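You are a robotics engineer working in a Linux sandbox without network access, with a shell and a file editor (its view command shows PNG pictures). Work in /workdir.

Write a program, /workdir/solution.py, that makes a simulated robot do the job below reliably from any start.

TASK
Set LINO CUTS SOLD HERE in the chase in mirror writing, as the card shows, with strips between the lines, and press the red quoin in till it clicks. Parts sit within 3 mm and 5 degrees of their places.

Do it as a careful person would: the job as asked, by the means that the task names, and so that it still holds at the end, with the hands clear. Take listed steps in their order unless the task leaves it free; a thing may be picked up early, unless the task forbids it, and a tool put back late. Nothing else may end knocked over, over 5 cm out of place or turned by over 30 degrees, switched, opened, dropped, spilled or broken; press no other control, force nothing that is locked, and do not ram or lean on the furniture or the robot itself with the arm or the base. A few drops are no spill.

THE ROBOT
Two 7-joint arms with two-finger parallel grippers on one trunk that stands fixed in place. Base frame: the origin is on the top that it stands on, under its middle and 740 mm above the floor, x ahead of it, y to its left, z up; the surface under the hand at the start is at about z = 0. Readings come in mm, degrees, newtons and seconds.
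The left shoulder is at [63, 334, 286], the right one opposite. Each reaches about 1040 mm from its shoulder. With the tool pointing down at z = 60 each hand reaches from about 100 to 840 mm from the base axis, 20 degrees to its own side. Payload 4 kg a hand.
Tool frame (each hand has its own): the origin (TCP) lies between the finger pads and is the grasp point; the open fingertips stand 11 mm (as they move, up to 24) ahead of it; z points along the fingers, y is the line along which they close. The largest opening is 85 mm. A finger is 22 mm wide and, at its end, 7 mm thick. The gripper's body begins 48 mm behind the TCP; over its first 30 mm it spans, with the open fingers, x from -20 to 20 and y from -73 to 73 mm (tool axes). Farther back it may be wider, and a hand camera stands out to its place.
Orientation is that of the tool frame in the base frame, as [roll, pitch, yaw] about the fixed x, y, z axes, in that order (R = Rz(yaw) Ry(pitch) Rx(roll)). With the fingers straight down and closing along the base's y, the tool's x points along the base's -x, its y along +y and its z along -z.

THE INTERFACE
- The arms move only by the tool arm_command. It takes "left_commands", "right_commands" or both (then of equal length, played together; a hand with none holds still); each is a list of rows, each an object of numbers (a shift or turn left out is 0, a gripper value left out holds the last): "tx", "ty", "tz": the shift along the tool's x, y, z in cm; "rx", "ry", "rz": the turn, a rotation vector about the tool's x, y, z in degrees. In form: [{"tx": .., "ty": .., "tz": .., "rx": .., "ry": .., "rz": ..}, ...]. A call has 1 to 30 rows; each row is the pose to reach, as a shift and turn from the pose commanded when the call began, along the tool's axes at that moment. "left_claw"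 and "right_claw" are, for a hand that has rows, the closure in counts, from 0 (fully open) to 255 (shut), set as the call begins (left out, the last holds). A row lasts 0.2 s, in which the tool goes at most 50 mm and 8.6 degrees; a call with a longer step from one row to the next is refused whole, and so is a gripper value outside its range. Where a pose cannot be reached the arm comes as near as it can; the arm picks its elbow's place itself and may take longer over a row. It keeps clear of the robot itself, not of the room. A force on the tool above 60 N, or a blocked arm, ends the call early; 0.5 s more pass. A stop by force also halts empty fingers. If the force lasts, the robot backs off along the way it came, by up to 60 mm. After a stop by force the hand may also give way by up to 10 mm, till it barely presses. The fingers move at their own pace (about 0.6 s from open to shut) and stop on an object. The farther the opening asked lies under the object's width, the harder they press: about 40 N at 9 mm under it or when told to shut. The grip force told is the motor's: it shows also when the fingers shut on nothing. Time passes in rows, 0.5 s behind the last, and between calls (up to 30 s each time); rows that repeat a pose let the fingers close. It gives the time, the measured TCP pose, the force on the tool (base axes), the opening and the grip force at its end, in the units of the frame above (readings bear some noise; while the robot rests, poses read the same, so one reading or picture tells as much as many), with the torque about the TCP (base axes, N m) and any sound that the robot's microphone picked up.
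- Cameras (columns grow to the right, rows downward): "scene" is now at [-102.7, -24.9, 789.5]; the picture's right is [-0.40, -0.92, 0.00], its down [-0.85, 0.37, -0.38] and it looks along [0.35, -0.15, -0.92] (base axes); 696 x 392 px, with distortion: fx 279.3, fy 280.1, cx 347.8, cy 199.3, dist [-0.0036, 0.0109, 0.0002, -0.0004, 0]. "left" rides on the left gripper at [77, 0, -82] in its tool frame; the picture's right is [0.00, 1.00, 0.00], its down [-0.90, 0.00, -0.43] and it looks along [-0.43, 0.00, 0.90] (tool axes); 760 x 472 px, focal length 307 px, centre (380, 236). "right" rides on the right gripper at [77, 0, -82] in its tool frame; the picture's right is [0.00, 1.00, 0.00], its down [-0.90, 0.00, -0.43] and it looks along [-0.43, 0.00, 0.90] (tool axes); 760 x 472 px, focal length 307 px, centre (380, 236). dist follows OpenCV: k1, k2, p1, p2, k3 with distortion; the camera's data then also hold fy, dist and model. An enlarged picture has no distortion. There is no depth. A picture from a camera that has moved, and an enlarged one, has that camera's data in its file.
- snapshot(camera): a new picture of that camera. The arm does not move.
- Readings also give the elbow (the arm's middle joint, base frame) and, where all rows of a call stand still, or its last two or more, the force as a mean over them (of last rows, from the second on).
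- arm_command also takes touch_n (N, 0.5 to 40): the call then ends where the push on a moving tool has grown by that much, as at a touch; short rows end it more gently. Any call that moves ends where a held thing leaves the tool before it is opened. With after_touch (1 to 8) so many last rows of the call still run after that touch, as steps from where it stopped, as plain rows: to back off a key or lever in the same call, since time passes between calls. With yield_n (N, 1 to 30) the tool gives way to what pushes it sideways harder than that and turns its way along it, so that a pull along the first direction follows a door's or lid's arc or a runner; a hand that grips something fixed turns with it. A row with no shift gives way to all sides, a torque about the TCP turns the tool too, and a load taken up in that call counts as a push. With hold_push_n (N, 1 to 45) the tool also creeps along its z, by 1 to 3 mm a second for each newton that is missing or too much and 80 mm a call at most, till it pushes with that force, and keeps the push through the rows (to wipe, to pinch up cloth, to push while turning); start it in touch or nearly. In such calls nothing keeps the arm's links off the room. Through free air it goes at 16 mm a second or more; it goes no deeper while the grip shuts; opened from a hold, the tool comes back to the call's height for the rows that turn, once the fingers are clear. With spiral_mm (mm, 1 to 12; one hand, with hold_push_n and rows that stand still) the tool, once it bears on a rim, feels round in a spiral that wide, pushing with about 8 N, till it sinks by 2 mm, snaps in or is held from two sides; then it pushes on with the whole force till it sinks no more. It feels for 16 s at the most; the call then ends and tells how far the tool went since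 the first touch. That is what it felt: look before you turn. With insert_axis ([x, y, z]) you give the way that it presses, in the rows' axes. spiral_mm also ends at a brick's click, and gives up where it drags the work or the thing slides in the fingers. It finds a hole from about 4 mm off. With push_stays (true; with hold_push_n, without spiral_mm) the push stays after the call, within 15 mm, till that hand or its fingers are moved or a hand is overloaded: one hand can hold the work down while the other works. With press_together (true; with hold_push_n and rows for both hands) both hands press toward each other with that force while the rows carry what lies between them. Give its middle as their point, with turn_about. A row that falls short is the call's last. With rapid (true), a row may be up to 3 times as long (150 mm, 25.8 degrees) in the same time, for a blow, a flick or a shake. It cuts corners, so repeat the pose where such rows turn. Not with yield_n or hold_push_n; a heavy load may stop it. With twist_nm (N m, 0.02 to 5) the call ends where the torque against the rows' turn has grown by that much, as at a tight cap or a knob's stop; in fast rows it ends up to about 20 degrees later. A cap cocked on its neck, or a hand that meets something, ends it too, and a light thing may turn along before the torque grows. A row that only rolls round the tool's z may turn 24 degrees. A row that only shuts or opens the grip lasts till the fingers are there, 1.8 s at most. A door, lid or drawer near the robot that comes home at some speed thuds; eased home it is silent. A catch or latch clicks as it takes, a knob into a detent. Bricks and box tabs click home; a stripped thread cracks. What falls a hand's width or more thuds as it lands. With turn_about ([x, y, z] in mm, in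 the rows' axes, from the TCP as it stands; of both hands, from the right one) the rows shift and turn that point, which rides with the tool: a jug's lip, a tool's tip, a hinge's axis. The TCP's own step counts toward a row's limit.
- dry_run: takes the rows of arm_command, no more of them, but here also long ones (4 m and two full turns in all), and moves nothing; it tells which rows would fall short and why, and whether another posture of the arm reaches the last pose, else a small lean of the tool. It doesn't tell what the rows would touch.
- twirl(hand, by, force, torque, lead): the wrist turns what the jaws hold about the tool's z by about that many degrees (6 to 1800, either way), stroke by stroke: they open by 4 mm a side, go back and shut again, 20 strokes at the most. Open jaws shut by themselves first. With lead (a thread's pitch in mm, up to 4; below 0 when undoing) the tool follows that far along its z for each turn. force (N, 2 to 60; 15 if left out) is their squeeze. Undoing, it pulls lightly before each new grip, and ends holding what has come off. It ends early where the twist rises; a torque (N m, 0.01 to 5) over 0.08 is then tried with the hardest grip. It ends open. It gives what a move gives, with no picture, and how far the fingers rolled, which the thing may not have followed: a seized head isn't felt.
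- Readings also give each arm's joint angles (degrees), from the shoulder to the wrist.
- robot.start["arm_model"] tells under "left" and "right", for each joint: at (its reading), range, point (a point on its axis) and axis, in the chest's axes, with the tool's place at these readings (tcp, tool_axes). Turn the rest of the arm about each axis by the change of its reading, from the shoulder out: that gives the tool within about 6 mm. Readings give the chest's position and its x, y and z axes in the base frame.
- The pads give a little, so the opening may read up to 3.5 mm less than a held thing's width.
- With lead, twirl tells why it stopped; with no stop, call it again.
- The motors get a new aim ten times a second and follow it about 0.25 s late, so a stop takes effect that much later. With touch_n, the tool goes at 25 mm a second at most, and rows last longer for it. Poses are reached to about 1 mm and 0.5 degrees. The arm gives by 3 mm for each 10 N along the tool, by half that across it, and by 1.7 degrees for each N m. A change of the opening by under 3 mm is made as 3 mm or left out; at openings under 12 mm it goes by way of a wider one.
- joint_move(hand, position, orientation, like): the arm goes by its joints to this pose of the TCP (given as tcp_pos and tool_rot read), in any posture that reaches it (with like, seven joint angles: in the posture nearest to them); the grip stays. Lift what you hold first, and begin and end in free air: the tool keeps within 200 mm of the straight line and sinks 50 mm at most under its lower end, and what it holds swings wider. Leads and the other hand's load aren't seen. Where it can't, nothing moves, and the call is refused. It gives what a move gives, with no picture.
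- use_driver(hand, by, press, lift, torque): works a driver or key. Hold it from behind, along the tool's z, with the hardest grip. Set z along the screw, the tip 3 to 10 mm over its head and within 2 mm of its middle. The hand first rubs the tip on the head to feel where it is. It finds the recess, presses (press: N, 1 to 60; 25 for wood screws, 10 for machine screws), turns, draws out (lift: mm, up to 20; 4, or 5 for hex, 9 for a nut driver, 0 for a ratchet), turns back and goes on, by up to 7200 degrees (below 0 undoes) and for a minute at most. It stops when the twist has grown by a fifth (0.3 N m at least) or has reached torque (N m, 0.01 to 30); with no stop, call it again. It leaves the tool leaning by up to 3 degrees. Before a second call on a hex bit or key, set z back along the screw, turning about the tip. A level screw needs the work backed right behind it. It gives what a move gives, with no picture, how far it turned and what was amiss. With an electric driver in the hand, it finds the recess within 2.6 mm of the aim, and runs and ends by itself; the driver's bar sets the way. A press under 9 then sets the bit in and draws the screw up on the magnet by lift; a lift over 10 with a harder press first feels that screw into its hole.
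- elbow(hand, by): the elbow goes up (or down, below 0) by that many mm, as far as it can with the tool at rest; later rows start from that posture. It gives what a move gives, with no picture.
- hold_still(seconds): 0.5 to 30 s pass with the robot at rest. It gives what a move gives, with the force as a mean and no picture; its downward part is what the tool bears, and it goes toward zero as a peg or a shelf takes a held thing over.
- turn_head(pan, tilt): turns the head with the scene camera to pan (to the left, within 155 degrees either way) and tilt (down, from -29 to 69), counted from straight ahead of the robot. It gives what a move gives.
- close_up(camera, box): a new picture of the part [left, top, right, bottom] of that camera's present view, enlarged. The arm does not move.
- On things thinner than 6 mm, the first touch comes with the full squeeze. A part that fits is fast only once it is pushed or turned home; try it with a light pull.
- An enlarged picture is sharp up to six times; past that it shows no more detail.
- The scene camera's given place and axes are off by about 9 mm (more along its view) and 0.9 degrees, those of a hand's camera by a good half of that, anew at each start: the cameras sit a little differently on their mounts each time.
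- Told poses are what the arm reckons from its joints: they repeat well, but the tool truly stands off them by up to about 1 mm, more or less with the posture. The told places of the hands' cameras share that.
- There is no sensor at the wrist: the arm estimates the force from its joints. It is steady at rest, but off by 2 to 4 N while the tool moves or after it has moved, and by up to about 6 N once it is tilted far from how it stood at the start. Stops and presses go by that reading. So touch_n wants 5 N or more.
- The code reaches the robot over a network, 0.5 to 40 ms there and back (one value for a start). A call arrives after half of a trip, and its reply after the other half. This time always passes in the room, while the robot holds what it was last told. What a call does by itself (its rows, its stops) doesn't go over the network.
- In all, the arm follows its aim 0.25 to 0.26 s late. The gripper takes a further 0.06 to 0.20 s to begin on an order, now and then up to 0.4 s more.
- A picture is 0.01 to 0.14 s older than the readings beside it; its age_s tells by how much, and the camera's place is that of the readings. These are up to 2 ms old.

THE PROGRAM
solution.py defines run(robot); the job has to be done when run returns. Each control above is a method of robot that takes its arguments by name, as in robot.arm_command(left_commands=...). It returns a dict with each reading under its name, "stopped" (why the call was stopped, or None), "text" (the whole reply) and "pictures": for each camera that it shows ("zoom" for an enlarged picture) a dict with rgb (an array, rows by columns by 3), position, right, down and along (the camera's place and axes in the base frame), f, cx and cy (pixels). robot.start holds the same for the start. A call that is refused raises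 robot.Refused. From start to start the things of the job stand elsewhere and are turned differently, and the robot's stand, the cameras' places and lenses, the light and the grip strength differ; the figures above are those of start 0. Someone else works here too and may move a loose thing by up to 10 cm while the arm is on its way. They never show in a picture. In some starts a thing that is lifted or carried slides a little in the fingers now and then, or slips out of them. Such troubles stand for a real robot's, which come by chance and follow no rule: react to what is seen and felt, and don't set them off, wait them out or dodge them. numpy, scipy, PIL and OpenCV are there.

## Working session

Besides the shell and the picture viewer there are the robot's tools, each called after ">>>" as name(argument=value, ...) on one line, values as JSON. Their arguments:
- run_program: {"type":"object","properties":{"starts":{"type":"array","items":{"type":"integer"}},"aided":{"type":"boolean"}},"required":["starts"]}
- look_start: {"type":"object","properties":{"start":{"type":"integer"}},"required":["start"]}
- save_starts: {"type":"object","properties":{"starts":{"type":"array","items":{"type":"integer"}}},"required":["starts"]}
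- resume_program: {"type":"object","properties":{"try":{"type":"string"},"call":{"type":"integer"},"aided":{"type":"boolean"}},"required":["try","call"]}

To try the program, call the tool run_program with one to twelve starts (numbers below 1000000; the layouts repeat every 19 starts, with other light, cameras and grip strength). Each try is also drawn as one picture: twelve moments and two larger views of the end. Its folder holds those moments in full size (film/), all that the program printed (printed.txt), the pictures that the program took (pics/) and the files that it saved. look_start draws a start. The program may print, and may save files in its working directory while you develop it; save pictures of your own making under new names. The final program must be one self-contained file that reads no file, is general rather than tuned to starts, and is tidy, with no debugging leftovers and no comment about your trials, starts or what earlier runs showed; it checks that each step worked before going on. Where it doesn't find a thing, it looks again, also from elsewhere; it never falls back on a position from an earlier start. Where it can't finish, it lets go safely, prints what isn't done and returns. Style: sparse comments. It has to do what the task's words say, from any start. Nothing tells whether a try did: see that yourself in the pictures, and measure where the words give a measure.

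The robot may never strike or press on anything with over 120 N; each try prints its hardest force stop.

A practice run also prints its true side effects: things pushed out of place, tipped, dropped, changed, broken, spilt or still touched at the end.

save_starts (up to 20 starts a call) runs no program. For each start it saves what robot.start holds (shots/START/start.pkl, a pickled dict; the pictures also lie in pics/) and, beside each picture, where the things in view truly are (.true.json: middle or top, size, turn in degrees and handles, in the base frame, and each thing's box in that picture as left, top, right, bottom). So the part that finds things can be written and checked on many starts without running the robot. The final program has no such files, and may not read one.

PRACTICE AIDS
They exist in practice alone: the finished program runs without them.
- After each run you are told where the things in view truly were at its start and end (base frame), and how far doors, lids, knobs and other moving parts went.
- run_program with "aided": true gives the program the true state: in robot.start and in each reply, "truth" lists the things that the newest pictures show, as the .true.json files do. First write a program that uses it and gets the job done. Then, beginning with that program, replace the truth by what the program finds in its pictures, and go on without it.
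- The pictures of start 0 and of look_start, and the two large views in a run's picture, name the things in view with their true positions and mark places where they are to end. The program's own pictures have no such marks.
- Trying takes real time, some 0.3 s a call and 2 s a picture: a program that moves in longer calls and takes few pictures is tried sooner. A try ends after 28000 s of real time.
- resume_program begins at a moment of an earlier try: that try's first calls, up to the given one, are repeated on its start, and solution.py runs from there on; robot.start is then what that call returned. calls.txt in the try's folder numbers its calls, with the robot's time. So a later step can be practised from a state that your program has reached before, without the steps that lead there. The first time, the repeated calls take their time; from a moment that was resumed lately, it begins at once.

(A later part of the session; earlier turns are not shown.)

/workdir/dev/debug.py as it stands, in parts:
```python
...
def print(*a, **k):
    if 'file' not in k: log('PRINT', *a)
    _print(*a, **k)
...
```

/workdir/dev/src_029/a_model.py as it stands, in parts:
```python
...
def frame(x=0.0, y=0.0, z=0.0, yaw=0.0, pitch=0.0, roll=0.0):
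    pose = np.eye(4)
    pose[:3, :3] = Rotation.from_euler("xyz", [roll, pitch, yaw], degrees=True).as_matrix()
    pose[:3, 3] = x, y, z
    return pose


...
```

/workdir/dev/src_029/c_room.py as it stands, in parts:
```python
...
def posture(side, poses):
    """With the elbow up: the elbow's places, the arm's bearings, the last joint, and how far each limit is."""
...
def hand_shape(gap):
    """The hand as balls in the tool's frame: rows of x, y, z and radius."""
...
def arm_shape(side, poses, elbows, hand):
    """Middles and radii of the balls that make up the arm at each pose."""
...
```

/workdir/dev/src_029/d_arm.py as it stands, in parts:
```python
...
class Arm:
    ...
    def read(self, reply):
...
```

View /workdir/pics/a.png

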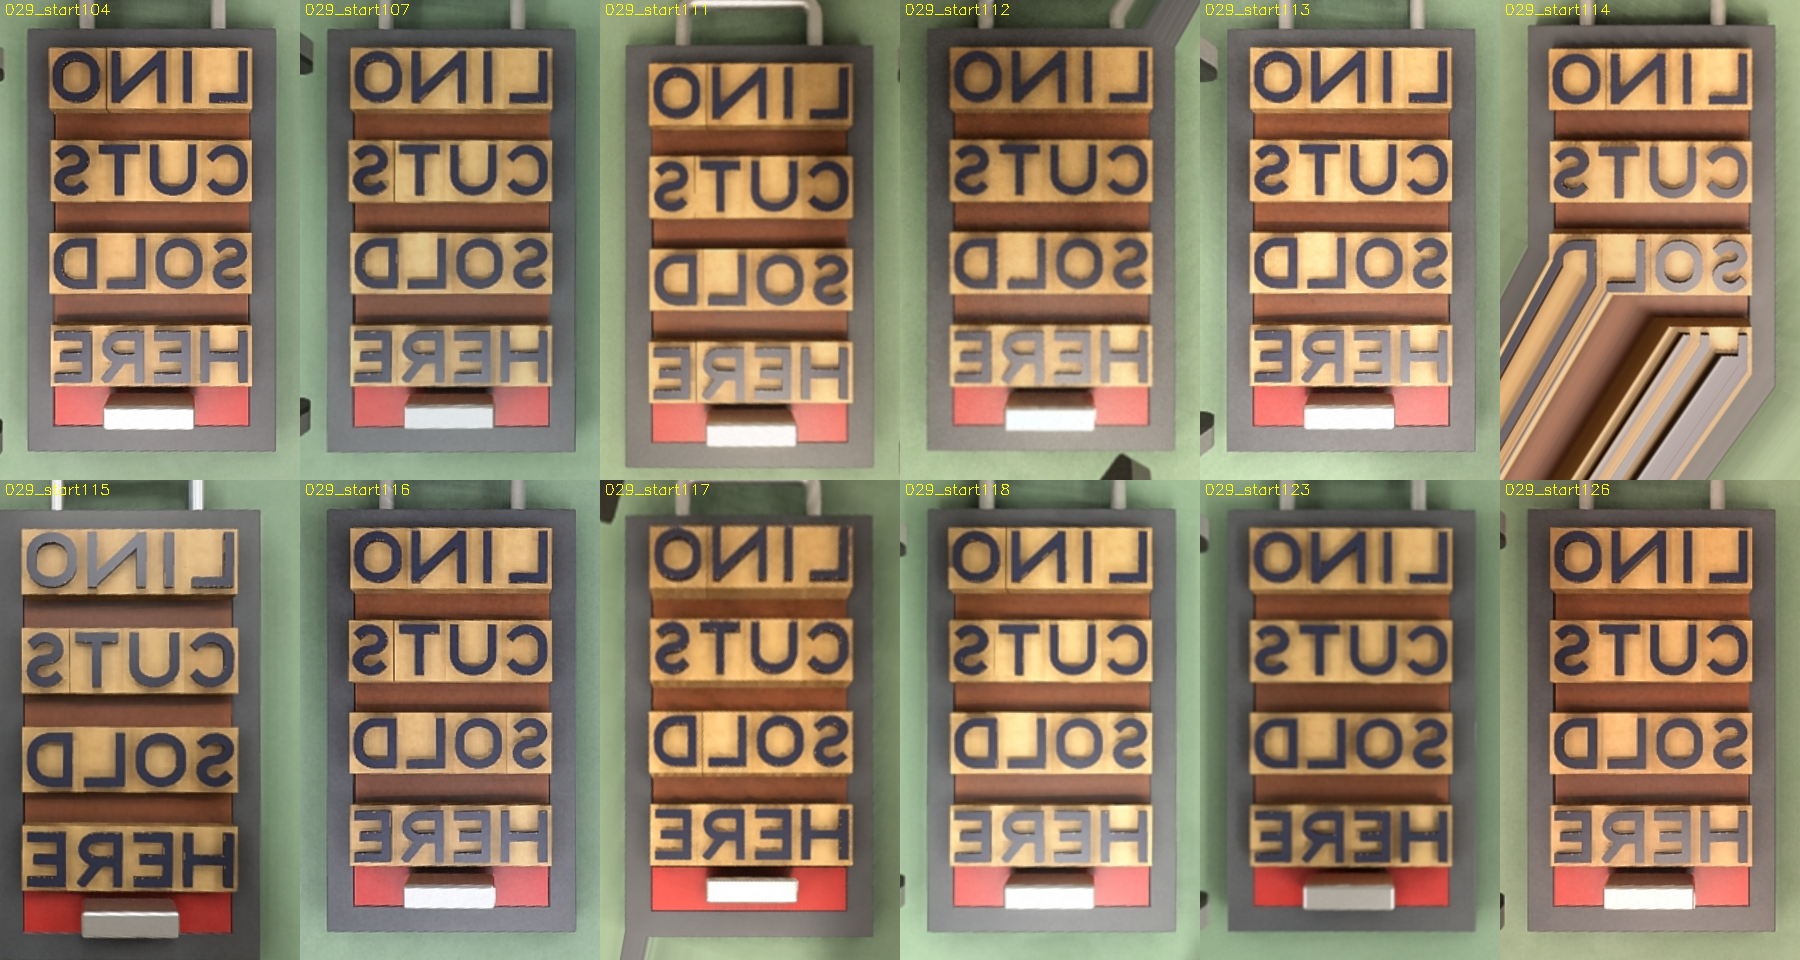

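```bash
cd /workdir; sed -n 345,460p runs/029_start113/log.txt | cut -c1-230; ls runs/029_start114/film | tail -4; tail -30 runs/029_start114/log.txt | cut -c1-200
```

```text
[340 432s]     r 5  [117.0, 56.8, 102.0] [176.3, 18.2, 13.4] F [0.9, -0.4, 1.4] gap 21.8 q [ 69  35  -3 103 -14  56 -48] 
[341 434s]     r 5  [122.5, 12.1, 133.2] [173.2, 17.2, -17.1] F [0.2, 0.2, 1.7] gap 21.8 q [ 68  25   4 114 -22  52 -65] 
[342 435s]     r 5  [123.0, -20.5, 160.3] [173.3, 19.8, -22.8] F [-0.5, 0.6, 0.6] gap 21.8 q [ 64  19   5 119 -25  55 -64] 
[343 436s]     r 5  [112.9, -55.0, 197.7] [-173.7, 23.8, 13.4] F [0.3, -0.2, -0.4] gap 21.8 q [ 55  13  -1 120 -23  62 -30] 
[344 438s]     r 5  [103.5, -90.0, 235.9] [-158.3, 19.4, 49.2] F [0.3, -0.6, 0.1] gap 21.8 q [ 47   8  -4 120 -23  72   6] 
[345 439s]     r 5  [93.8, -124.7, 274.3] [-147.7, 5.5, 80.4] F [0.4, 0.0, 1.4] gap 21.8 q [ 41   3  -4 120 -23  82  42] 
[346 440s]     r 5  [83.9, -159.6, 312.3] [-145.6, -12.8, 108.3] F [1.0, -0.2, 2.7] gap 21.8 q [ 37  -1  -2 119 -22  92  78] 
[347 442s]     r 5  [101.9, -185.1, 309.7] [-149.0, -15.8, 118.8] F [1.5, -1.1, 0.3] gap 21.8 q [ 35  -2  -1 118 -17  93  91] 
[348 443s]     r 5  [178.7, -213.9, 241.1] [-158.1, 5.2, 103.6] F [-1.0, 0.2, 1.1] gap 21.8 q [ 35   3  -1 122  -4  78  68] 
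[349 444s]     r 5  [254.7, -243.2, 172.5] [-176.2, 17.9, 82.9] F [-0.2, -1.5, 0.9] gap 21.8 q [ 42  10   4 127  11  58  38] 
[350 445s]     r 5  [299.1, -232.1, 141.8] [175.8, 15.4, 61.6] F [0.9, -0.2, -0.2] gap 21.8 q [ 41  17   8 126  11  50  21] 
[351 447s]     r 5  [339.0, -193.5, 121.2] [177.6, 11.0, 34.1] F [0.5, -1.6, 0.6] gap 21.8 q [ 38  24  11 118  -1  49   8] 
[352 448s]     r 5  [379.7, -154.6, 100.7] [-178.9, 11.9, 6.8] F [0.1, -1.6, 1.5] gap 21.8 q [ 35  32  15 109 -15  52  -4] 
[353 449s]     r 4  [412.2, -122.8, 84.5] [-178.0, 16.5, -15.3] F [0.2, -1.1, 2.8] gap 21.8 q [ 32  39  16 101 -25  57 -17] 
[354 450s]     elbow [ 33  38  16 101 -25  57 -18] [411.2, -123.4, 84.6] 
[355 451s]     r 4  [432.2, -103.1, 73.6] [-179.7, 19.8, -29.7] F [0.2, -1.3, 2.7] gap 21.8 q [ 32  43  18  96 -31  61 -27] 
[356 451s]     elbow [ 32  43  18  96 -31  61 -27] [432.1, -103.1, 73.7] 
[357 452s]     r 4  [431.9, -103.6, 43.6] [-179.7, 19.9, -29.7] F [0.0, -0.3, 2.6] gap 21.8 q [ 31  46  16  97 -32  57 -25] 
[358 454s]     r 7 {'touch_n': 6} [431.6, -103.8, 32.0] [-179.7, 19.8, -29.7] F [1.1, -2.2, 2.1] gap 21.8 q [ 30  47  16  97 -33  56 -25] 
[359 454s]     r 3 {'right_claw': 155} [431.6, -103.8, 32.0] [-179.7, 19.8, -29.7] F [1.1, -2.1, 2.4] gap 33.9 q [ 30  47  16  97 -33  56 -25] 
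[360 455s]     r 6  [431.9, -103.6, 81.6] [-179.7, 19.8, -29.6] F [0.4, -1.0, 2.5] gap 33.9 q [ 31  42  17  96 -30  61 -28] 
[360 455s] put_down -> [ 425. -100.    0.   60.] slant 0
[360 455s] approach right S [ 425. -100.    0.   60.] tool [ 424. -102.   37. -120.    0.    0.] open 54
[361 457s]     r 17 {'right_claw': 94} [423.5, -101.7, 79.5] [179.9, 0.1, 60.1] F [-0.2, -0.7, 0.3] gap 53.8 q [ 34  34   2 108  -2  38  30] 
[362 458s] approach -> True [ 425.2 -100.3    0.    60.7] slant 0.0
[363 459s]     r 3  [424.1, -102.5, 64.6] [-180.0, 0.1, 60.6] F [0.4, -0.5, 0.7] gap 53.8 q [ 33  36   2 108  -2  36  30] 
[364 460s]     r 8 {'touch_n': 8} [424.2, -102.4, 37.0] [179.9, 0.1, 60.6] F [0.3, -0.3, 2.1] gap 53.4 q [ 33  39   2 109  -2  32  30] 
[365 461s]     r 3 {'right_claw': 201} [424.2, -102.4, 36.9] [179.9, 0.1, 60.6] F [0.3, -0.3, 2.0] gap 30.0 q [ 33  39   2 109  -2  32  30] 
[365 461s] place S
[366 461s]   HELD first S [-0.27 -0.12  0.    0.    0.   -0.52] [0.89]
[367 462s]     r 5  [423.6, -102.6, 79.2] [179.9, 0.1, 60.6] F [1.1, 0.2, -0.1] gap 30.0 q [ 34  34   3 108  -2  38  31] 
[368 469s]     r 20  [393.0, 64.2, 82.5] [177.6, -2.4, -20.1] F [-0.4, -0.8, 1.3] gap 30.0 q [ 45  43 -11  88  14  52 -82] 
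[368 469s] PRINT Trying again: the right hand was stopped on its way: fell short.
[368 469s] take_stock 
[368 469s] empty_hand 
[369 471s] put_down 
[370 475s]     r 19  [425.1, -101.9, 78.6] [179.9, 0.3, 90.3] F [0.6, -1.1, 1.1] gap 30.0 q [  4  42 -43 106  39  47  23] 
[371 476s]     elbow [ 28  34  -5 107   5  39  53] [425.2, -102.0, 79.0] 
[372 477s]     r 4  [424.6, -102.0, 48.3] [179.9, 0.3, 90.3] F [1.0, -0.4, 0.4] gap 30.0 q [ 29  38  -5 109   6  34  53] 
[373 479s]     r 7 {'touch_n': 6} [425.0, -102.2, 37.4] [179.9, 0.3, 90.2] F [0.5, -1.0, 2.9] gap 30.0 q [ 29  39  -5 109   6  32  53] 
[374 479s]     r 3 {'right_claw': 130} [425.0, -102.2, 37.3] [179.9, 0.3, 90.2] F [0.5, -1.1, 1.8] gap 42.1 q [ 29  39  -5 109   6  32  53] 
[375 480s]     r 5  [425.4, -102.5, 77.7] [179.9, 0.3, 90.2] F [0.5, -1.2, 1.2] gap 42.1 q [ 28  34  -6 107   6  38  53] 
[375 480s] put_down -> [ 425. -100.    0.   90.] slant 0
[376 482s]     r 12  [283.0, -438.3, 243.1] [-179.8, 0.1, 49.0] F [1.0, -1.1, 2.2] gap 42.1 q [ -9  -4  16 123   1  61  73] 
[377 483s]     r 11  [165.1, -716.8, 379.3] [-179.7, 0.0, 15.2] F [0.5, 0.8, 1.2] gap 42.1 q [-41  14  46  81 -10  90 101] 
[378 484s] look_around scene
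[379 486s] look_around -> 12 O(393,-458,97) L(302,-369,46) D(355,-300,136) H(298,-268,62) E(403,-166,-179) R(-26,-89,-47) S(12,113,79) E(281,118,159) strip(225,93,135) strip(180,212,45) quoin(595,-318,138,z11,s90) S(425,-100,90) u
[380 488s]     r 14 {'right_claw': 1} [419.5, -394.5, 259.7] [179.8, -7.7, 15.0] F [0.6, -0.2, 0.2] gap 84.6 q [  1   6  16 110  -6  57  33] 
[381 489s]     r 14 {'right_claw': 1} [249.4, -61.6, 139.9] [-179.9, -14.9, 15.2] F [1.7, -2.7, 1.4] gap 84.6 q [ 65  12   0 132  25  28 -71] 
[382 490s]   SET C [-0.2  -0.16  0.6 ] 1.0 
[382 490s]   SET U [-0.16 -0.43  0.06] 1.0 
[382 490s]   SET T [-0.51 -0.12  0.03] 1.0 
[382 490s] look_around right
[384 492s] identify_stray wood [164.5 177.5  12. ]
[384 492s] look_around -> 12 O(393,-458,97) L(302,-369,46) D(355,-300,136) H(298,-268,62) E(403,-166,-179) R(-26,-89,-47) S(12,113,79) E(279,117,159) strip(223,96,135) strip(179,216,46) quoin(595,-318,138,z11,s90) S(425,-100,90) u
[384 492s] take_stock -> done 8
[384 492s] approach right S [ 425. -100.    0.   90.] tool [ 425. -102.   37.   90.    0.    0.] open 54
[385 494s]     r 19 {'right_claw': 94} [424.8, -103.2, 78.6] [179.7, -0.1, -90.1] F [-0.1, -0.4, 1.0] gap 53.8 q [  44   35   17  108  -15   40 -107] 
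[386 495s] approach -> True [425.3 -99.2   0.   90.9] slant 0.0
[387 495s]     r 3  [424.9, -102.4, 64.4] [-179.8, -0.1, -89.2] F [0.7, 0.2, 0.3] gap 53.8 q [  43   36   17  109  -16   37 -106] 
[388 497s]     r 8 {'touch_n': 8} [425.2, -102.3, 37.1] [-179.8, -0.1, -89.2] F [1.1, -0.5, 0.8] gap 53.8 q [  42   39   15  110  -17   33 -105] 
[389 498s]     r 3 {'right_claw': 201} [425.2, -102.3, 37.2] [-179.8, -0.1, -89.2] F [1.4, -0.4, 1.1] gap 30.0 q [  42   39   15  110  -17   33 -105] 
[389 498s] place S
[390 498s]   HELD first S [-0.14  0.14  0.   -0.    0.    0.3 ] [0.9]
[391 500s]     r 5  [425.8, -102.5, 79.6] [179.8, -0.1, -89.2] F [0.5, -1.0, 0.7] gap 30.0 q [  44   35   18  108  -15   40 -106] 
[392 507s]     r 17  [425.4, 55.8, 80.6] [179.5, -0.2, 21.9] F [-0.1, -2.2, 2.7] gap 30.0 q [ 40  44 -11  86  10  51 -33] 
[393 508s]     r 17  [409.4, 60.3, 81.5] [178.0, 0.5, 28.7] F [0.7, -1.5, 0.3] gap 30.0 q [ 42  44 -12  86  13  52 -30] 
[393 508s] PRINT Trying again: the right hand was stopped on its way: fell short.
[393 508s] take_stock 
[393 508s] empty_hand 
[394 510s] put_down 
[395 514s]     r 11  [493.7, -29.9, 80.0] [179.9, 1.0, 96.0] F [0.4, 0.0, -0.1] gap 30.0 q [ 17  48 -31  86  29  55  38] 
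[396 515s]     elbow [ 26  45 -16  86  16  52  49] [493.6, -29.9, 79.9] 
[397 517s]     r 10  [422.6, -97.9, 79.1] [-179.9, -0.4, 149.6] F [0.7, -0.9, 1.0] gap 30.0 q [ 11  39 -32 106  28  43  91] 
[398 518s]     elbow [ 25  35 -10 107  10  39 108] [422.5, -97.9, 78.6] 
[399 519s]     r 4  [422.9, -98.1, 48.3] [179.9, 0.0, 149.5] F [0.4, -1.3, 1.5] gap 30.0 q [ 26  38 -10 108  11  34 107] 
[400 520s]     r 7 {'touch_n': 6} [422.9, -98.1, 37.2] [180.0, -0.1, 149.5] F [-0.2, -1.2, 2.6] gap 30.0 q [ 26  40 -10 109  11  33 107] 
[401 521s]     r 3 {'right_claw': 130} [422.9, -98.1, 37.1] [180.0, -0.1, 149.5] F [0.0, -1.0, 1.7] gap 42.1 q [ 26  40 -10 109  11  33 107] 
[402 521s]     r 5  [423.1, -98.2, 77.4] [180.0, 0.0, 149.5] F [0.8, -1.4, 1.0] gap 42.1 q [ 24  35 -11 107  10  39 108] 
[402 521s] put_down -> [ 425. -100.    0.  -30.] slant 0
[403 524s]     r 15  [333.2, -311.3, 182.0] [-179.9, 0.2, 41.0] F [0.5, -0.5, 1.5] gap 42.1 q [ 19   6  17 127  -2  48  40] 
[404 526s]     r 15  [241.0, -533.2, 290.1] [-179.7, 0.1, -71.4] F [-0.1, -0.7, 1.9] gap 42.1 q [ -9  -5  37 114   3  70 -27] 
[405 528s]     r 14  [165.0, -716.7, 379.6] [179.9, -0.1, -164.7] F [1.3, 0.8, 0.9] gap 42.1 q [-31  17  62  81 -15  91 -73] 
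[406 528s]     elbow [-38  14  50  81 -11  90 -78] [165.0, -716.5, 379.6] 
[407 529s] look_around scene
[408 530s] look_around -> 12 O(393,-458,97) L(302,-369,46) D(355,-300,136) H(298,-268,62) E(404,-165,180) R(-26,-89,-47) S(12,113,79) E(279,117,159) strip(223,96,135) strip(179,216,46) quoin(595,-318,138,z11,s90) S(425,-100,-30) u
[409 533s]     r 18 {'right_claw': 1} [353.7, -502.1, 297.7] [179.8, 0.1, -39.1] F [0.3, -0.9, 2.0] gap 84.6 q [-13   5  20 103  -2  72  -6] 
[410 535s]     r 18 {'right_claw': 1} [378.7, -273.4, 218.3] [179.9, 0.1, 83.6] F [0.4, -1.9, 0.9] gap 84.6 q [  2   9  -9 115   2  56  72] 
[411 537s]     r 17 {'right_claw': 1} [290.6, -49.3, 145.6] [-179.9, -0.1, -164.8] F [1.0, -1.8, 0.7] gap 84.6 q [ 24  25 -36 115  20  47 125] 
[412 537s]     elbow [ 31  22 -26 115  14  45 131] [290.9, -49.6, 145.8] 
[413 538s]   SET C [-0.32  0.37  1.63] 0.84 
[413 538s]   SET U [0.07 0.29 0.64] 0.95 
[413 538s]   SET T [-0.34 -0.07 -0.21] 0.76 
[413 538s] look_around right
[414 539s] look_around -> 12 O(393,-458,97) L(302,-369,46) D(353,-300,137) H(296,-268,64) E(405,-165,-179) R(-26,-89,-47) S(12,113,79) E(280,117,158) strip(223,96,135) strip(179,216,46) quoin(595,-318,138,z11,s90) S(426,-100,-30) 
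[414 539s] take_stock -> done 8
[414 540s] approach right S [425.9 -99.9   0.  -29.5] tool [424. -99.  37. -30.  -0.   0.] open 54
[415 541s]     r 8 {'right_claw': 94} [423.7, -99.3, 77.9] [179.9, 0.0, 150.4] F [0.9, -0.9, 0.8] gap 53.8 q [ 26  35  -9 107   8  39 110] 
[416 542s] approach -> True [425.  -99.3   0.  -30.4] slant 0.0
[417 542s]     r 3  [423.1, -98.0, 64.8] [179.9, 0.0, 149.9] F [1.3, -1.7, -0.9] gap 53.8 q [ 26  36  -9 108   9  36 109] 
[418 543s]     r 8 {'touch_n': 8} [422.7, -98.0, 36.4] [179.9, 0.0, 149.4] F [0.2, -0.6, 1.4] gap 53.8 q [ 27  39  -8 109  10  32 108] 
[419 544s]     r 3 {'right_claw': 201} [422.7, -97.9, 36.6] [179.9, 0.0, 149.4] F [0.2, -0.4, 1.7] gap 30.0 q [ 27  39  -8 109  10  32 108] 
[419 544s] place S
[420 545s]   HELD first S [ 0.32  0.18  0.   -0.   -0.   -0.23] [0.9]
[421 546s]     r 5  [423.0, -97.9, 79.2] [179.9, 0.0, 149.4] F [0.9, -0.6, -0.3] gap 30.0 q [ 25  35 -10 107   9  39 109] 
[422 551s]     r 17  [395.7, 63.8, 81.5] [-179.6, 3.2, 126.4] F [0.1, -0.5, 0.4] gap 30.0 q [ 44  44 -12  88  15  52  64] 
[422 551s] PRINT Trying again: the right hand was stopped on its way: fell short.
[422 551s] take_stock 
[422 551s] empty_hand 
[423 553s] put_down 
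[424 556s]     r 10  [423.6, -97.9, 78.8] [-179.9, 0.2, 120.1] F [1.1, -0.2, 1.4] gap 30.0 q [ 24  35 -13 107  12  39  77] 
[425 557s]     r 4  [423.8, -97.7, 48.8] [-179.9, 0.2, 120.2] F [0.3, -0.8, 2.1] gap 30.0 q [ 24  38 -12 108  13  35  76] 
[426 559s]     r 8 {'touch_n': 6} [423.3, -97.7, 36.9] [-179.9, 0.2, 120.1] F [1.0, -1.5, 1.8] gap 30.0 q [ 25  40 -11 108  14  33  75] 
[427 559s]     r 3 {'right_claw': 130} [423.3, -97.7, 36.9] [-179.9, 0.2, 120.1] F [0.8, -1.4, 2.0] gap 42.1 q [ 25  40 -11 108  14  33  75] 
[428 560s]     r 5  [423.9, -97.1, 77.9] [-179.9, 0.1, 120.1] F [-0.1, 0.1, 1.7] gap 42.1 q [ 23  35 -13 107  12  39  76] 
[428 560s] put_down -> [ 425. -100.    0.  -60.] slant 0
08_605s.png
09_731s.png
10_857s.png
11_1045s.png
[554 872s]     r 12 {'touch_n': 6} [147.0, -69.1, 61.3] [-180.0, 0.0, 85.2] F [1.0, -2.4, -2.3] gap 0.0 q [ 61  25 -13 136  17  20  -4] {'stopped': "stopped in row 12 (right hand): the force on the to
[555 878s]     r 12 {'hold_push_n': 18, 'insert_axis': [-0.0, 1.2246467991473532e-16, 1.0]} [146.5, -68.9, 60.0] [179.9, 0.0, 85.2] F [0.7, -4.3, 16.9] gap 0.0 q [ 62  26 -13 137  17  19  -4] {'heard'
[556 884s]     r 21  [146.7, -69.0, 65.5] [-180.0, 0.0, 85.2] F [0.2, -1.8, -1.1] gap 0.0 q [ 61  25 -14 136  16  20  -3] 
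[557 885s]     r 3  [146.9, -69.1, 79.2] [-180.0, 0.0, 85.2] F [0.5, -2.8, -2.6] gap 0.0 q [ 59  22 -16 135  15  24  -2] 
[558 885s]   SET quoin [0. 0. 0.] 0 
[559 886s]     r 6 {'right_claw': 1} [230.9, -79.3, 145.2] [179.9, 0.0, 85.4] F [-0.8, -1.3, -2.2] gap 84.8 q [ 39  15 -20 125   8  41  21] 
[560 887s]   SET L [ 1.05  0.65 -0.72] 0.5 
[560 887s]   SET I [0.29 0.75 0.79] 0.5 NO
[560 887s]   SET N [-0.11  0.35  0.68] 0.85 
[560 887s]   SET O [-1.04  0.15  0.84] 0.84 
[560 887s]   SET C [-0.98 -0.26  0.12] 0.67 
[560 887s]   SET U [-0.25 -0.11  1.25] 0.69 
[560 887s]   SET T [-0.65 -0.34  0.26] 0.71 
[560 887s]   SET S [-0.48 -0.12  2.24] 0.93 
[560 887s]   SET S [ 0.6  -0.3   1.39] 0.74 
[560 887s]   SET O [-0.21 -0.43 -0.  ] 0.89 
[560 887s]   SET L [-0.65 -0.28 -0.62] 0.79 
[560 887s]   SET D [-0.75 -0.34 -1.1 ] 0.93 
[560 887s]   SET H [ 0.72 -1.1   0.13] 0.55 
[560 887s]   SET E [-0.84 -0.67  0.03] 0.83 
[560 887s]   SET R [-0.16 -0.82 -2.02] 0.72 
[560 887s]   SET E [-0.55 -0.98  0.14] 1.0 
[560 887s]   SET quoin [-0.  0.  0.] 0 
[561 889s]     r 13 {'right_claw': 1} [344.5, -126.0, 115.8] [179.7, -15.0, 145.4] F [-0.5, -0.5, -2.5] gap 84.8 q [ -4  33 -39 114   9  46 107] 
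[562 890s]     elbow [ 12  28 -16 115  -8  46 124] [344.4, -126.0, 115.9] 
[563 890s]   SET I [-0.24 -0.49  0.29] 0.99 
[564 892s]     r 16  [281.4, -334.2, 209.2] [-170.6, 3.0, 36.3] F [-0.7, -1.4, -2.7] gap 84.8 q [  3   2  11 126  -6  61  48] 
[565 894s]     r 15  [220.2, -535.5, 299.5] [177.3, 3.6, -69.8] F [0.5, -1.1, -1.0] gap 84.8 q [-20  -3  29 111   3  76 -21] 
[566 896s]     r 15  [164.5, -716.2, 380.5] [179.9, 0.1, -164.9] F [1.5, -2.1, -3.0] gap 84.8 q [-37  15  51  81 -11  90 -78] 
[566 896s] PRINT Done: the lines are set and the quoin has clicked in.
```

View /workdir/runs/029_start114/film.png

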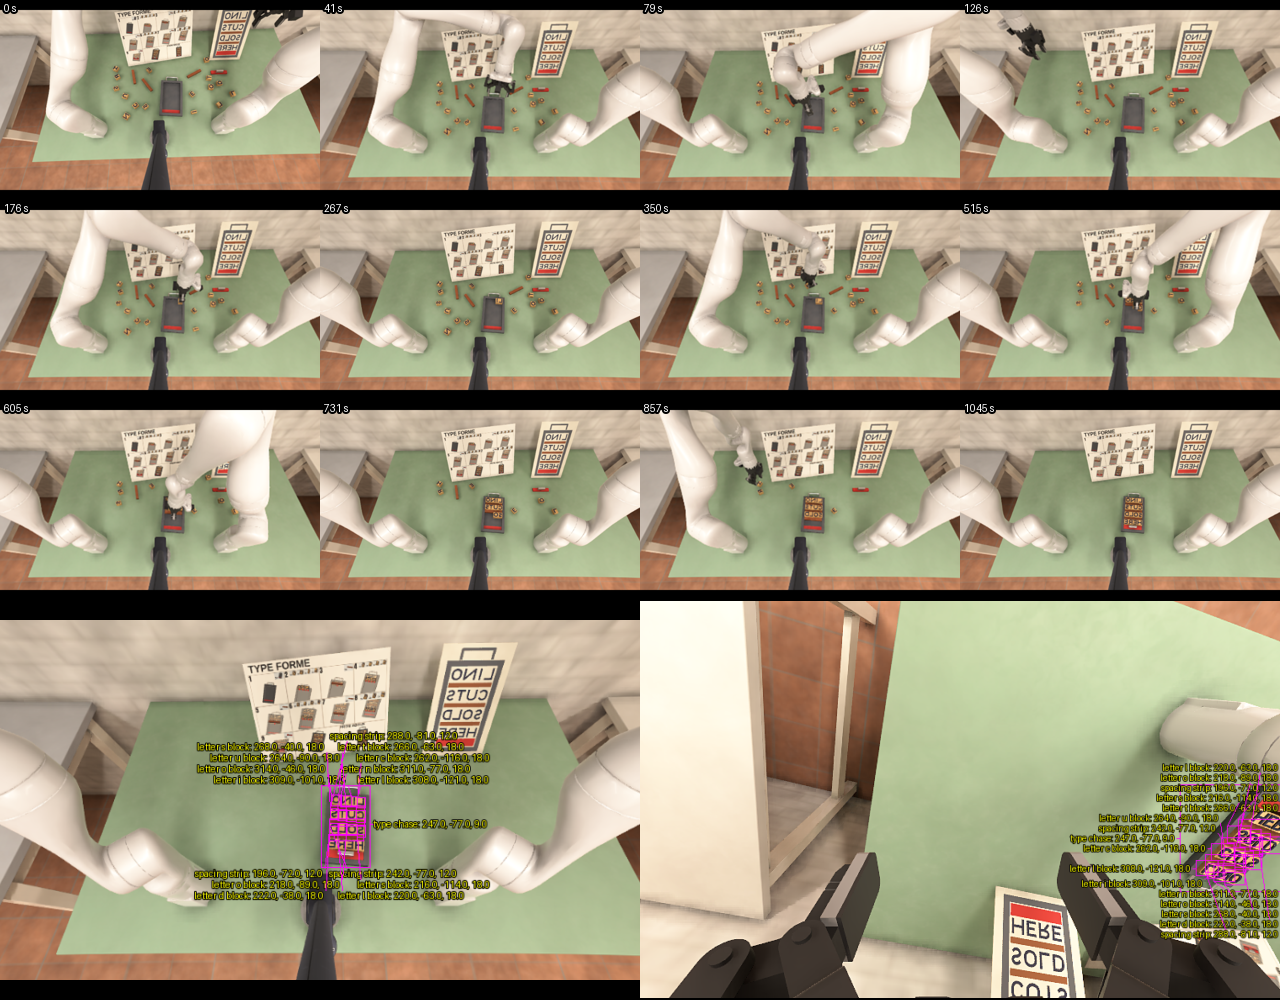

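```bash
cd /workdir; grep -n "     l \|bearings" runs/029_start113/log.txt | cut -c1-260 | head -40; sed -n 460,500p runs/029_start113/log.txt | cut -c1-200; ls runs/029_start113/film
```

```text
1:[0 0s] get_bearings 
4:[6 31s]     l 4  [393.7, 54.0, 313.7] [-179.7, -0.3, -154.6] F [-0.3, 1.5, -0.4] gap 85.0 q [ 42  17   4  85  -2  78 117] 
5:[7 32s]     l 4  [414.9, 131.9, 361.7] [-179.8, 0.0, -125.7] F [-0.9, 2.1, -0.3] gap 85.0 q [37 12 10 82 -2 85 99] 
6:[8 32s]     l 3  [422.9, 160.8, 380.3] [-179.8, 0.0, -115.0] F [-0.7, 0.4, -2.3] gap 85.0 q [37 12 16 80 -3 88 94] 
10:[15 46s]     l 5 {'left_claw': 1} [385.0, 77.8, 297.2] [175.7, -3.7, -142.9] F [0.3, 0.5, -0.3] gap 85.0 q [ 41  19   7  86  -4  81 110] 
11:[16 47s]     l 5 {'left_claw': 1} [343.0, -13.6, 205.3] [176.5, -11.3, -173.5] F [0.0, 2.0, -0.1] gap 85.0 q [ 45  31  -2  86  -6  73 130] 
12:[17 48s]     l 4 {'left_claw': 1} [323.0, -59.0, 160.6] [-180.0, -15.2, 170.3] F [-1.0, 2.1, 1.2] gap 85.0 q [ 45  38  -7  82  -6  71 141] 
13:[19 50s]     l 5 {'left_claw': 1} [316.6, -40.1, 134.2] [179.6, -12.4, -163.3] F [1.2, 1.4, 0.5] gap 85.0 q [ 47  34  -1  96 -12  57 123] 
14:[20 51s]     l 5 {'left_claw': 1} [309.9, -19.1, 105.2] [-179.6, -13.6, -134.3] F [-0.4, 1.1, -0.1] gap 85.0 q [ 46  31   2 109 -22  42 107] 
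15:[21 51s]     l 4 {'left_claw': 1} [306.7, -8.1, 90.9] [180.0, -14.9, -119.6] F [1.1, 0.9, 0.4] gap 85.0 q [ 46  30   4 115 -30  35 102] 
16:[23 53s]     l 4 {'left_claw': 1} [291.7, -12.5, 132.5] [179.6, -13.3, -98.5] F [-0.2, 1.8, -1.1] gap 85.0 q [ 58  23  13 117 -28  36  74] 
17:[24 53s]     l 4 {'left_claw': 1} [274.3, -17.7, 180.2] [-179.7, -13.7, -74.7] F [-0.1, 2.3, -1.2] gap 85.0 q [ 74  15  24 118 -19  36  37] 
18:[25 54s]     l 4 {'left_claw': 1} [264.1, -20.0, 210.5] [180.0, -14.8, -59.8] F [-0.5, 1.6, -0.2] gap 85.0 q [ 87  11  33 118 -11  39  12] 
19:[27 56s]     l 4 {'left_claw': 1} [264.8, -33.1, 170.7] [176.8, -8.9, -38.3] F [-0.5, 1.1, 0.5] gap 85.0 q [ 87  20  34 114 -18  41  -4] 
21:[29 57s]     l 4 {'left_claw': 1} [265.6, -47.3, 126.2] [177.6, -2.7, -14.5] F [-0.4, 1.4, 0.6] gap 85.0 q [ 73  27  16 109 -11  41 -36] 
22:[30 58s]     l 4 {'left_claw': 1} [265.9, -56.8, 98.3] [179.8, -0.2, 0.3] F [-1.1, 0.4, 0.3] gap 85.0 q [ 75  33  19 106 -15  43 -48] 
25:[34 60s]     l 5 {'left_claw': 1} [270.2, -71.1, 114.7] [-176.3, -4.1, 26.5] F [-0.4, 1.0, -0.1] gap 85.0 q [ 84  37  29  98 -16  54 -76] 
27:[36 61s]     l 5 {'left_claw': 1} [274.4, -86.0, 131.3] [-176.8, -11.4, 55.4] F [-0.5, 0.8, -0.8] gap 85.0 q [  86   40   30   88  -11   64 -111] 
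29:[38 62s]     l 4 {'left_claw': 1} [276.8, -93.7, 140.4] [179.9, -14.9, 70.4] F [-1.1, 1.4, -0.6] gap 85.0 q [  85   42   28   84   -8   69 -129] 
34:[42 67s]     l 5  [294.3, 19.2, 238.0] [-179.7, -9.2, 68.4] F [-1.0, 0.8, 0.5] gap 85.0 q [  63   19    7   98    6   69 -128] 
35:[43 68s]     l 5  [313.1, 145.5, 346.4] [-179.6, -3.1, 66.2] F [0.2, -0.4, -0.2] gap 85.0 q [  50    1   12   98    3   82 -105] 
36:[44 68s]     l 4  [323.0, 207.1, 400.1] [-180.0, 0.0, 65.1] F [-0.5, 0.7, -0.4] gap 85.0 q [ 44  -4  18  93   1  91 -92] 
51:[63 103s] get_bearings -> scene [ 1.   -2.88 16.19  0.02 -0.12  0.6 ] boards {'card': array([ 660. , -176. ,    0. ,  -45.5]), 'sheet': array([475.,  71.,   0., -47.])} wall [427.5 427.5   0.  -45. ]
60:[72 120s]     l 5 {'left_claw': 118} [327.9, 84.2, 310.5] [-180.0, -0.1, 38.8] F [-0.3, 1.0, 0.3] gap 45.2 q [ 50   8   9  97  -1  75 -80] 
61:[73 121s]     l 5 {'left_claw': 118} [334.2, -54.4, 209.5] [-180.0, -0.1, 9.7] F [0.0, 0.5, -0.6] gap 45.2 q [ 56  27   3  90  -1  63 -63] 
62:[74 122s]     l 4 {'left_claw': 118} [339.0, -166.9, 129.0] [179.9, 0.2, -13.3] F [-1.1, 0.3, -0.7] gap 45.2 q [ 59  44  -3  74   2  62 -49] 
63:[75 123s]     l 4 {'left_claw': 118} [341.9, -235.0, 78.0] [-179.9, -0.1, -28.1] F [0.5, 1.6, 0.4] gap 45.2 q [ 61  56  -6  60   5  65 -38] 
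68:[79 126s]     l 5 {'left_claw': 94} [413.5, -249.9, 79.0] [179.9, -0.2, -38.1] F [-1.0, 0.4, -0.7] gap 53.0 q [ 56  64  -8  42   7  74 -23] 
70:[81 128s]     l 3  [412.8, -248.6, 64.5] [-179.7, 0.1, -38.6] F [-0.4, 1.4, 1.4] gap 53.0 q [ 56  65  -8  43   7  73 -23] 
71:[82 129s]     l 8 {'touch_n': 8} [412.7, -248.7, 36.5] [-179.7, 0.1, -38.6] F [0.5, 0.5, 1.5] gap 53.0 q [ 56  66  -7  44   7  70 -23] 
72:[83 130s]     l 3 {'left_claw': 201} [413.3, -248.7, 38.0] [180.0, -0.1, -38.6] F [0.1, 1.3, 2.7] gap 30.0 q [ 56  66  -7  45   7  69 -23] 
75:[85 131s]     l 5  [412.5, -248.8, 80.6] [180.0, 0.0, -38.6] F [-1.3, 0.7, -0.9] gap 30.0 q [ 56  64  -8  42   7  74 -23] 
76:[86 133s]     l 5  [385.4, -110.6, 79.6] [179.9, -0.3, -48.3] F [0.1, 2.1, -0.2] gap 30.0 q [ 47  46 -11  82  10  52 -12] 
77:[87 134s]     l 4  [370.3, -33.1, 79.7] [179.9, 0.1, -53.3] F [-0.7, 0.0, -0.8] gap 30.0 q [ 41  39 -12  98  11  44  -6] 
80:[91 137s]     l 3  [371.1, -33.5, 68.1] [179.9, 0.1, -53.3] F [1.5, 1.1, 0.7] gap 30.0 q [ 41  40 -12  98  12  43  -6] 
81:[92 139s]     l 17 {'touch_n': 12} [374.0, -32.6, 43.7] [179.9, 0.3, -53.4] F [-2.8, 2.5, 1.9] gap 30.0 q [ 41  43 -12  98  12  40  -6] 
82:[93 140s]     l 3 {'left_claw': 142} [375.5, -33.9, 43.9] [-179.7, 0.0, -53.4] F [-1.2, 1.6, 0.9] gap 37.8 q [ 42  43 -11  98  12  40  -6] 
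83:[94 141s]     l 3  [374.6, -33.0, 64.8] [-179.7, 0.0, -53.4] F [0.1, 1.7, 0.2] gap 37.8 q [ 42  41 -12  98  12  43  -6] 
86:[96 142s]     l 3  [374.9, -32.5, 77.9] [-179.7, 0.0, -53.4] F [-0.2, 1.9, 0.1] gap 37.8 q [ 41  40 -12  97  12  44  -6] 
88:[98 143s]     l 5  [394.4, 47.0, 201.5] [179.9, -0.4, -42.0] F [-0.3, 0.7, 0.0] gap 37.8 q [ 31  24 -12  97   6  59  -3] 
[428 560s] put_down -> [ 425. -100.    0.  -60.] slant 0
[429 562s]     r 14  [333.4, -311.8, 182.5] [179.8, -0.1, 21.3] F [1.0, -0.2, 0.3] gap 42.1 q [ 13   5  11 127  -1  47  19] 
[430 564s]     r 14  [239.9, -534.1, 291.3] [-180.0, 0.3, -81.2] F [-0.1, -0.9, 0.7] gap 42.1 q [-14  -5  33 114   2  71 -36] 
[431 565s]     r 13  [163.2, -715.9, 379.4] [179.9, 0.0, -164.9] F [1.0, -0.7, 1.3] gap 42.1 q [-34  15  56  81 -13  90 -76] 
[432 566s]     elbow [-46  13  38  81  -8  89 -81] [163.2, -716.1, 379.9] 
[433 567s] look_around scene
[434 568s] look_around -> 12 O(393,-458,97) L(302,-369,46) D(353,-299,136) H(296,-268,64) E(404,-166,-180) R(-26,-89,-47) S(12,113,79) E(280,117,158) strip(223,96,135) strip(179,216,46) quoin(595,-318
[435 570s]     r 18 {'right_claw': 1} [352.6, -502.8, 297.5] [179.6, 0.1, -38.8] F [0.2, -1.2, 1.6] gap 85.0 q [-22   6  10 103   0  72  -7] 
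[436 572s]     r 18 {'right_claw': 1} [378.8, -273.1, 218.5] [180.0, 0.1, 83.2] F [1.7, -1.1, 0.9] gap 85.0 q [ -6   9 -19 115   4  56  69] 
[437 574s]     r 17 {'right_claw': 1} [291.7, -49.6, 146.4] [179.7, -0.2, -165.1] F [0.0, -1.3, 1.1] gap 85.0 q [ 16  28 -47 114  26  49 118] 
[438 575s]     elbow [ 31  22 -24 115  12  45 132] [291.7, -49.5, 146.2] 
[439 576s]   SET C [-0.36  0.37  1.71] 0.78 
[439 576s]   SET U [0.03 0.16 0.54] 0.95 
[439 576s]   SET T [-0.36 -0.26 -0.19] 0.78 
[439 576s] look_around right
[440 577s] look_around -> 12 O(393,-458,97) L(302,-369,46) D(353,-300,136) H(296,-268,63) E(405,-167,180) R(-26,-89,-47) S(12,113,79) E(280,117,159) strip(223,96,135) strip(179,216,46) quoin(595,-318,
[440 577s] take_stock -> done 8
[440 577s] approach right S [ 425.7 -100.5    0.   -59.1] tool [424. -98.  37. -59.   0.   0.] open 54
[441 579s]     r 12 {'right_claw': 94} [424.9, -98.3, 79.5] [179.9, 0.0, 120.7] F [0.4, -0.8, 0.2] gap 53.0 q [ 31  34  -2 107   1  38  87] 
[442 579s] approach -> True [ 424.8 -100.4    0.   -59.1] slant 0.0
[443 580s]     r 3  [424.3, -98.5, 64.8] [179.9, 0.0, 120.8] F [1.5, -1.1, 1.7] gap 53.0 q [ 32  36   0 108   0  36  88] 
[444 581s]     r 8 {'touch_n': 8} [423.9, -98.6, 36.3] [179.9, 0.0, 120.8] F [1.2, 0.2, 1.2] gap 53.0 q [ 32  39   0 109   0  32  88] 
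[445 582s]     r 3 {'right_claw': 201} [423.9, -98.5, 37.4] [179.9, 0.0, 120.8] F [1.1, -0.2, 1.0] gap 30.0 q [ 32  39   0 109   0  32  88] 
[445 582s] place S
[446 582s]   HELD first S [ 0.28  0.1   0.    0.    0.   -0.47] [0.84]
[447 584s]     r 5  [423.7, -98.5, 80.0] [179.9, 0.0, 120.8] F [0.0, -0.1, 1.6] gap 30.0 q [ 32  34  -1 108   1  39  88] 
[448 589s]     r 19  [281.5, 95.6, 94.3] [-178.2, 8.0, 92.5] F [0.3, -0.6, 0.8] gap 30.0 q [70 42 11 88 -6 59 34] 
[449 593s]     r 18  [287.4, 3.5, 79.4] [179.8, 0.2, 126.0] F [-0.6, -0.5, 1.0] gap 30.0 q [ 56  32   1 113   0  36  71] 
[451 594s]   HELD later S [ 0.02  0.22  0.19  0.06 -0.25  0.07] [0.88, 0.88, 0.84, 0.1, 0.09, 0.11, 0.1, 0.1]
[452 594s]     r 3  [287.7, 3.5, 67.2] [179.8, -0.4, 126.0] F [0.7, -0.4, 1.3] gap 30.0 q [ 55  33   0 114  -1  33  71] 
[453 601s]     r 20 {'touch_n': 12} [291.2, 2.3, 43.5] [179.8, -0.3, 126.0] F [-0.2, 0.0, 2.8] gap 30.0 q [ 55  36   0 114   0  29  71] 
[454 602s]     r 3 {'right_claw': 142} [291.2, 2.3, 43.2] [-179.9, -0.5, 126.1] F [-0.2, 0.1, 1.7] gap 37.8 q [ 54  36   0 114   0  30  72] 
[455 602s]     r 3  [291.0, 2.3, 65.4] [-179.9, -0.5, 126.1] F [0.6, -0.1, 1.5] gap 37.8 q [ 54  33  -1 113   0  33  72] 
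[456 603s]   SET S [-0.07 -0.2   1.34] 0.84 
[456 603s] approach right strip [222.9  96.3  -0.  134.8] tool [223.  96.  29. 135.   0.  -0.] open 40
[457 604s]     r 13 {'right_claw': 136} [254.5, 53.7, 67.9] [-179.7, 0.0, 32.8] F [0.9, -0.4, 0.9] gap 41.0 q [ 80  37  26 109 -24  40  -7] 
[458 605s]     elbow [ 75  36  18 109 -18  38 -13] [254.4, 53.5, 67.8] 
[459 606s]     r 12 {'right_claw': 136} [222.6, 96.2, 70.3] [-179.9, 0.0, -44.9] F [1.1, -0.9, 1.4] gap 41.0 q [ 94  42  39 104 -35  47 -82] 
[460 607s]     elbow [  74   37    7  103   -7   40 -108] [222.8, 96.6, 70.5] 
[461 608s] approach -> True [222.4  95.7   0.  135. ] slant 0.0
[462 608s]     r 3  [222.7, 95.9, 56.6] [-179.9, 0.0, -44.8] F [1.7, 0.0, 2.2] gap 41.0 q [  74   39    7  104   -7   38 -107] 
00_0s.png
01_61s.png
02_131s.png
03_202s.png
04_389s.png
05_576s.png
06_680s.png
07_842s.png
08_1132s.png
09_1295s.png
10_1453s.png
11_1577s.png
```

View /workdir/runs/029_start113/film.png

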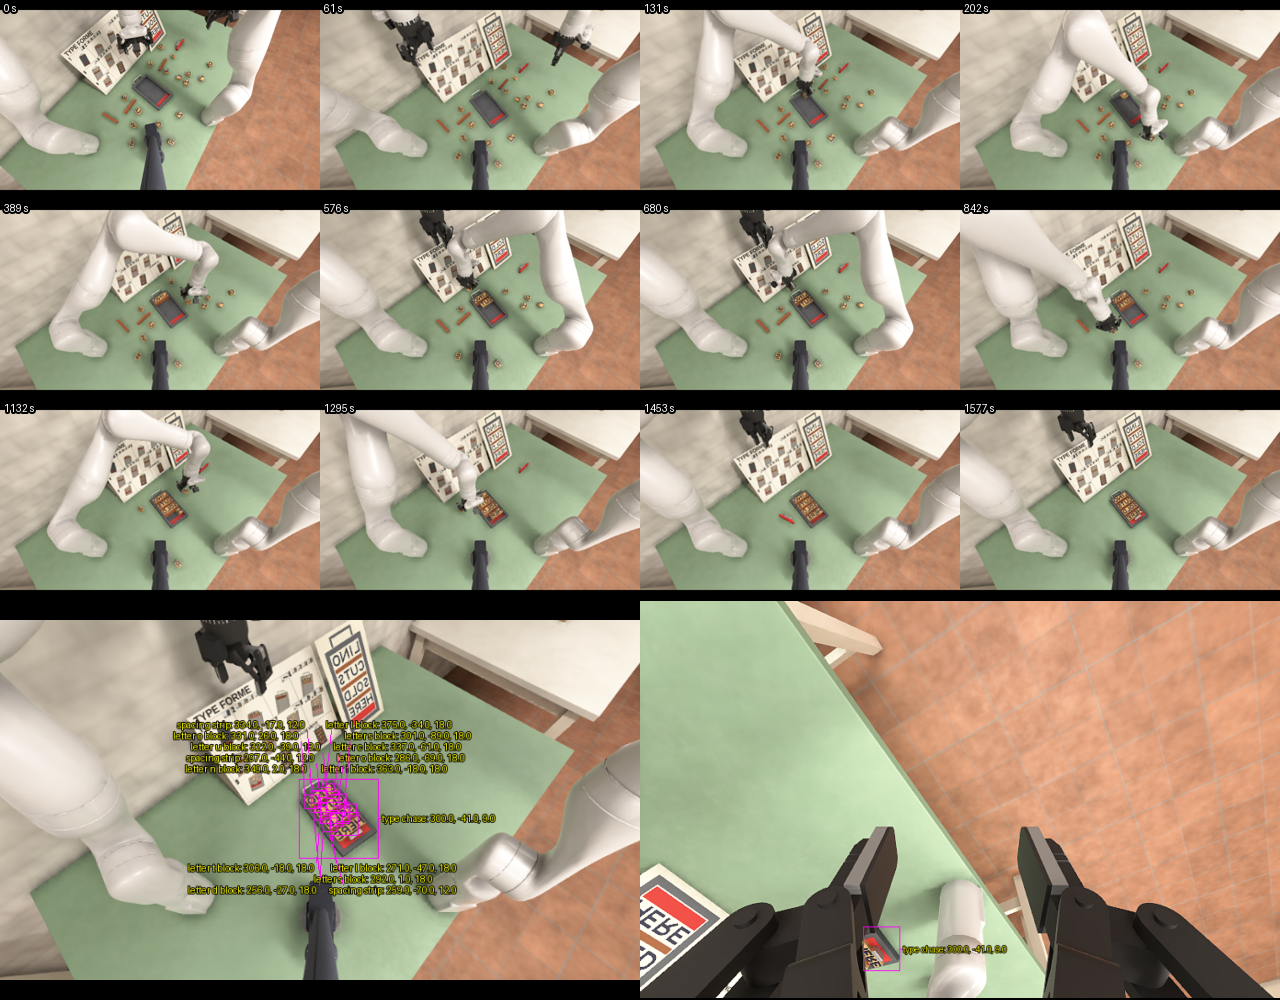

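```bash
cd /workdir; awk '{n=substr($1,2)+0; if(n<368) print}' runs/029_start113/log.txt | grep "     l " | tail -3 | cut -c1-200; cat dev/h.py; python3 - <<'E'
import pickle,numpy as np
P=pickle.load(open('runs/029_start113/poses.pkl','rb'))
print(P[366][2].keys())
E
grep -c . runs/029_start113/calls.txt; sed -n 366,372p runs/029_start113/calls.txt | cut -c1-400; grep -h "fell short" runs/0{2[0-9]}_*/log.txt | wc -l;  grep -l "fell short" runs/02[0-9]_*/log.txt
```

```text
[283 343s]     l 5  [372.1, 30.7, 201.4] [179.7, -0.2, -42.1] F [-0.1, 1.2, 0.2] gap 37.8 q [53 23 14 99 -6 59  5] 
[284 344s]     l 4  [402.9, 110.1, 311.4] [179.9, -0.1, -31.9] F [-0.4, 1.4, -0.9] gap 37.4 q [46 14 18 90 -5 76  4] 
[285 345s]     l 4  [421.9, 160.8, 379.2] [-179.9, -0.1, -24.8] F [-1.0, 0.8, 0.7] gap 37.8 q [41 12 21 81 -4 88  4] 
exec(open('/workdir/dev/lib.py').read())
import re
def ctx(run):
    L=open(f'/workdir/runs/{run}/log.txt').read().splitlines(); M=picmap(run); fix={}; side=None
    for l in L:
        if m:=re.search(r'calibrate_hand (left|right)',l): side=m[1]
        if m:=re.search(r'calibrate_hand -> \[(.*?)\] \[(.*?)\]',l): fix[side]=np.array(m[1].split(),float); c=np.array(m[2].split(),float); chase=frame(*c)
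        if m:=re.search(r'get_bearings -> scene \[(.*?)\] boards (.*) wall \[(.*?)\]',l): fix['scene']=np.array(m[1].split(),float); B={k:frame(*v) for k,v in eval(m[2],dict(array=np.array)).items()}; wall=frame(*np.array(m[3].split(),float))
    moves=[]; RM=room_of(B); RM.chase=chase; RM.wall=wall
    for l in L:
        if m:=re.match(r"\[(\d+) \d+s\]     ([lr]) \d+ (?:\{.*?\})? \[(.*?)\] \[(.*?)\] F .* gap ([\d.]+)",l):
            moves.append((int(m[1]),dict(l='left',r='right')[m[2]],frame(*eval(m[3]),*eval(m[4])[::-1]),float(m[5])))
    def view(call):
        f=M[call]; p=loadpic(f); cam=f.split('_')[-1][:-4]; wide=max(k for k in M if k<=call and 'zoom' not in M[k]); 
        P=pickle.load(open(f'/workdir/runs/{run}/poses.pkl','rb')); cam=P[call][1]['camera']
        wide=max(k for k in M if k<=call and M[k].endswith(cam+'.png')); g=white_balance(loadpic(M[wide])['rgb'])
        if cam=='scene': return View(p,fix[cam],g,RM),None
        _,_,tool,gap=[m for m in moves if m[0]<call and m[1]==cam][-1]
        v=View(dict(p,position=apply(tool,CAMERA)),fix[cam],1 if g is None else g,RM); v.hide_fingers(tool,gap); return v,tool
    return dict(room=RM,view=view,L=L,M=M,chase=chase,B=B,wall=wall,fix=fix,moves=moves)
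dict_keys(['stopped', '3.50 times; it has an f, cx and cy of its own'])
964
366 568.5 s close_up
367 570.0 s arm_command
368 576.3 s arm_command
369 576.3 s snapshot
370 581.9 s arm_command
371 583.9 s elbow
372 585.2 s arm_command
0
runs/029_start113/log.txtgrep: runs/0{2[0-9]}_*/log.txt: No such file or directory
```

```bash
cd /workdir; cat > /tmp/t.py <<'E'
exec(open('/workdir/dev/lib.py').read())
L=frame(421.9,160.8,379.2,-24.8,-0.1,-179.9)
hl=hand_shape(37.8)
ml,rl=arm_shape('left',L[None],posture('left',L[None])[0],hl)
for p,r in (([393.0, 64.2, 82.5],[177.6, -2.4, -20.1]),([409.4, 60.3, 81.5],[178.0, 0.5, 28.7]),([395.7, 63.8, 81.5],[-179.6, 3.2, 126.4]),([425.4, 55.8, 80.6],[179.5, -0.2, 21.9]),([281.5, 95.6, 94.3],[-178.2, 8.0, 92.5])):
    R=frame(*p,*r[::-1]); mr,rr=arm_shape('right',R[None],posture('right',R[None])[0],hand_shape(30))
    d=np.linalg.norm(ml[0][:,None]-mr[0][None],axis=2)-rl[:,None]-rr[None]
    i,j=np.unravel_index(d.argmin(),d.shape); big=rl>30
    print(round(d.min(),1), np.r_[hl[i]] if i<len(hl) else 'link', rr[j], mr[0][j].round(), 'big',d[big].min().round(1))
E
python3 /tmp/t.py
```

```text
-9.3 [  0.    39.45 -48.    24.  ] 47.0 [385.  81. 389.] big 26.5
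-4.5 [  0.    39.45 -48.    24.  ] 47.0 [407.  71. 388.] big 29.4
-7.9 [  0.    39.45 -48.    24.  ] 47.0 [387.  79. 388.] big 27.8
8.9 [  0.    39.45 -48.    24.  ] 47.0 [423.  58. 388.] big 39.9
49.3 [  0.    39.45 -48.    24.  ] 47.0 [289. 139. 398.] big 64.0
```

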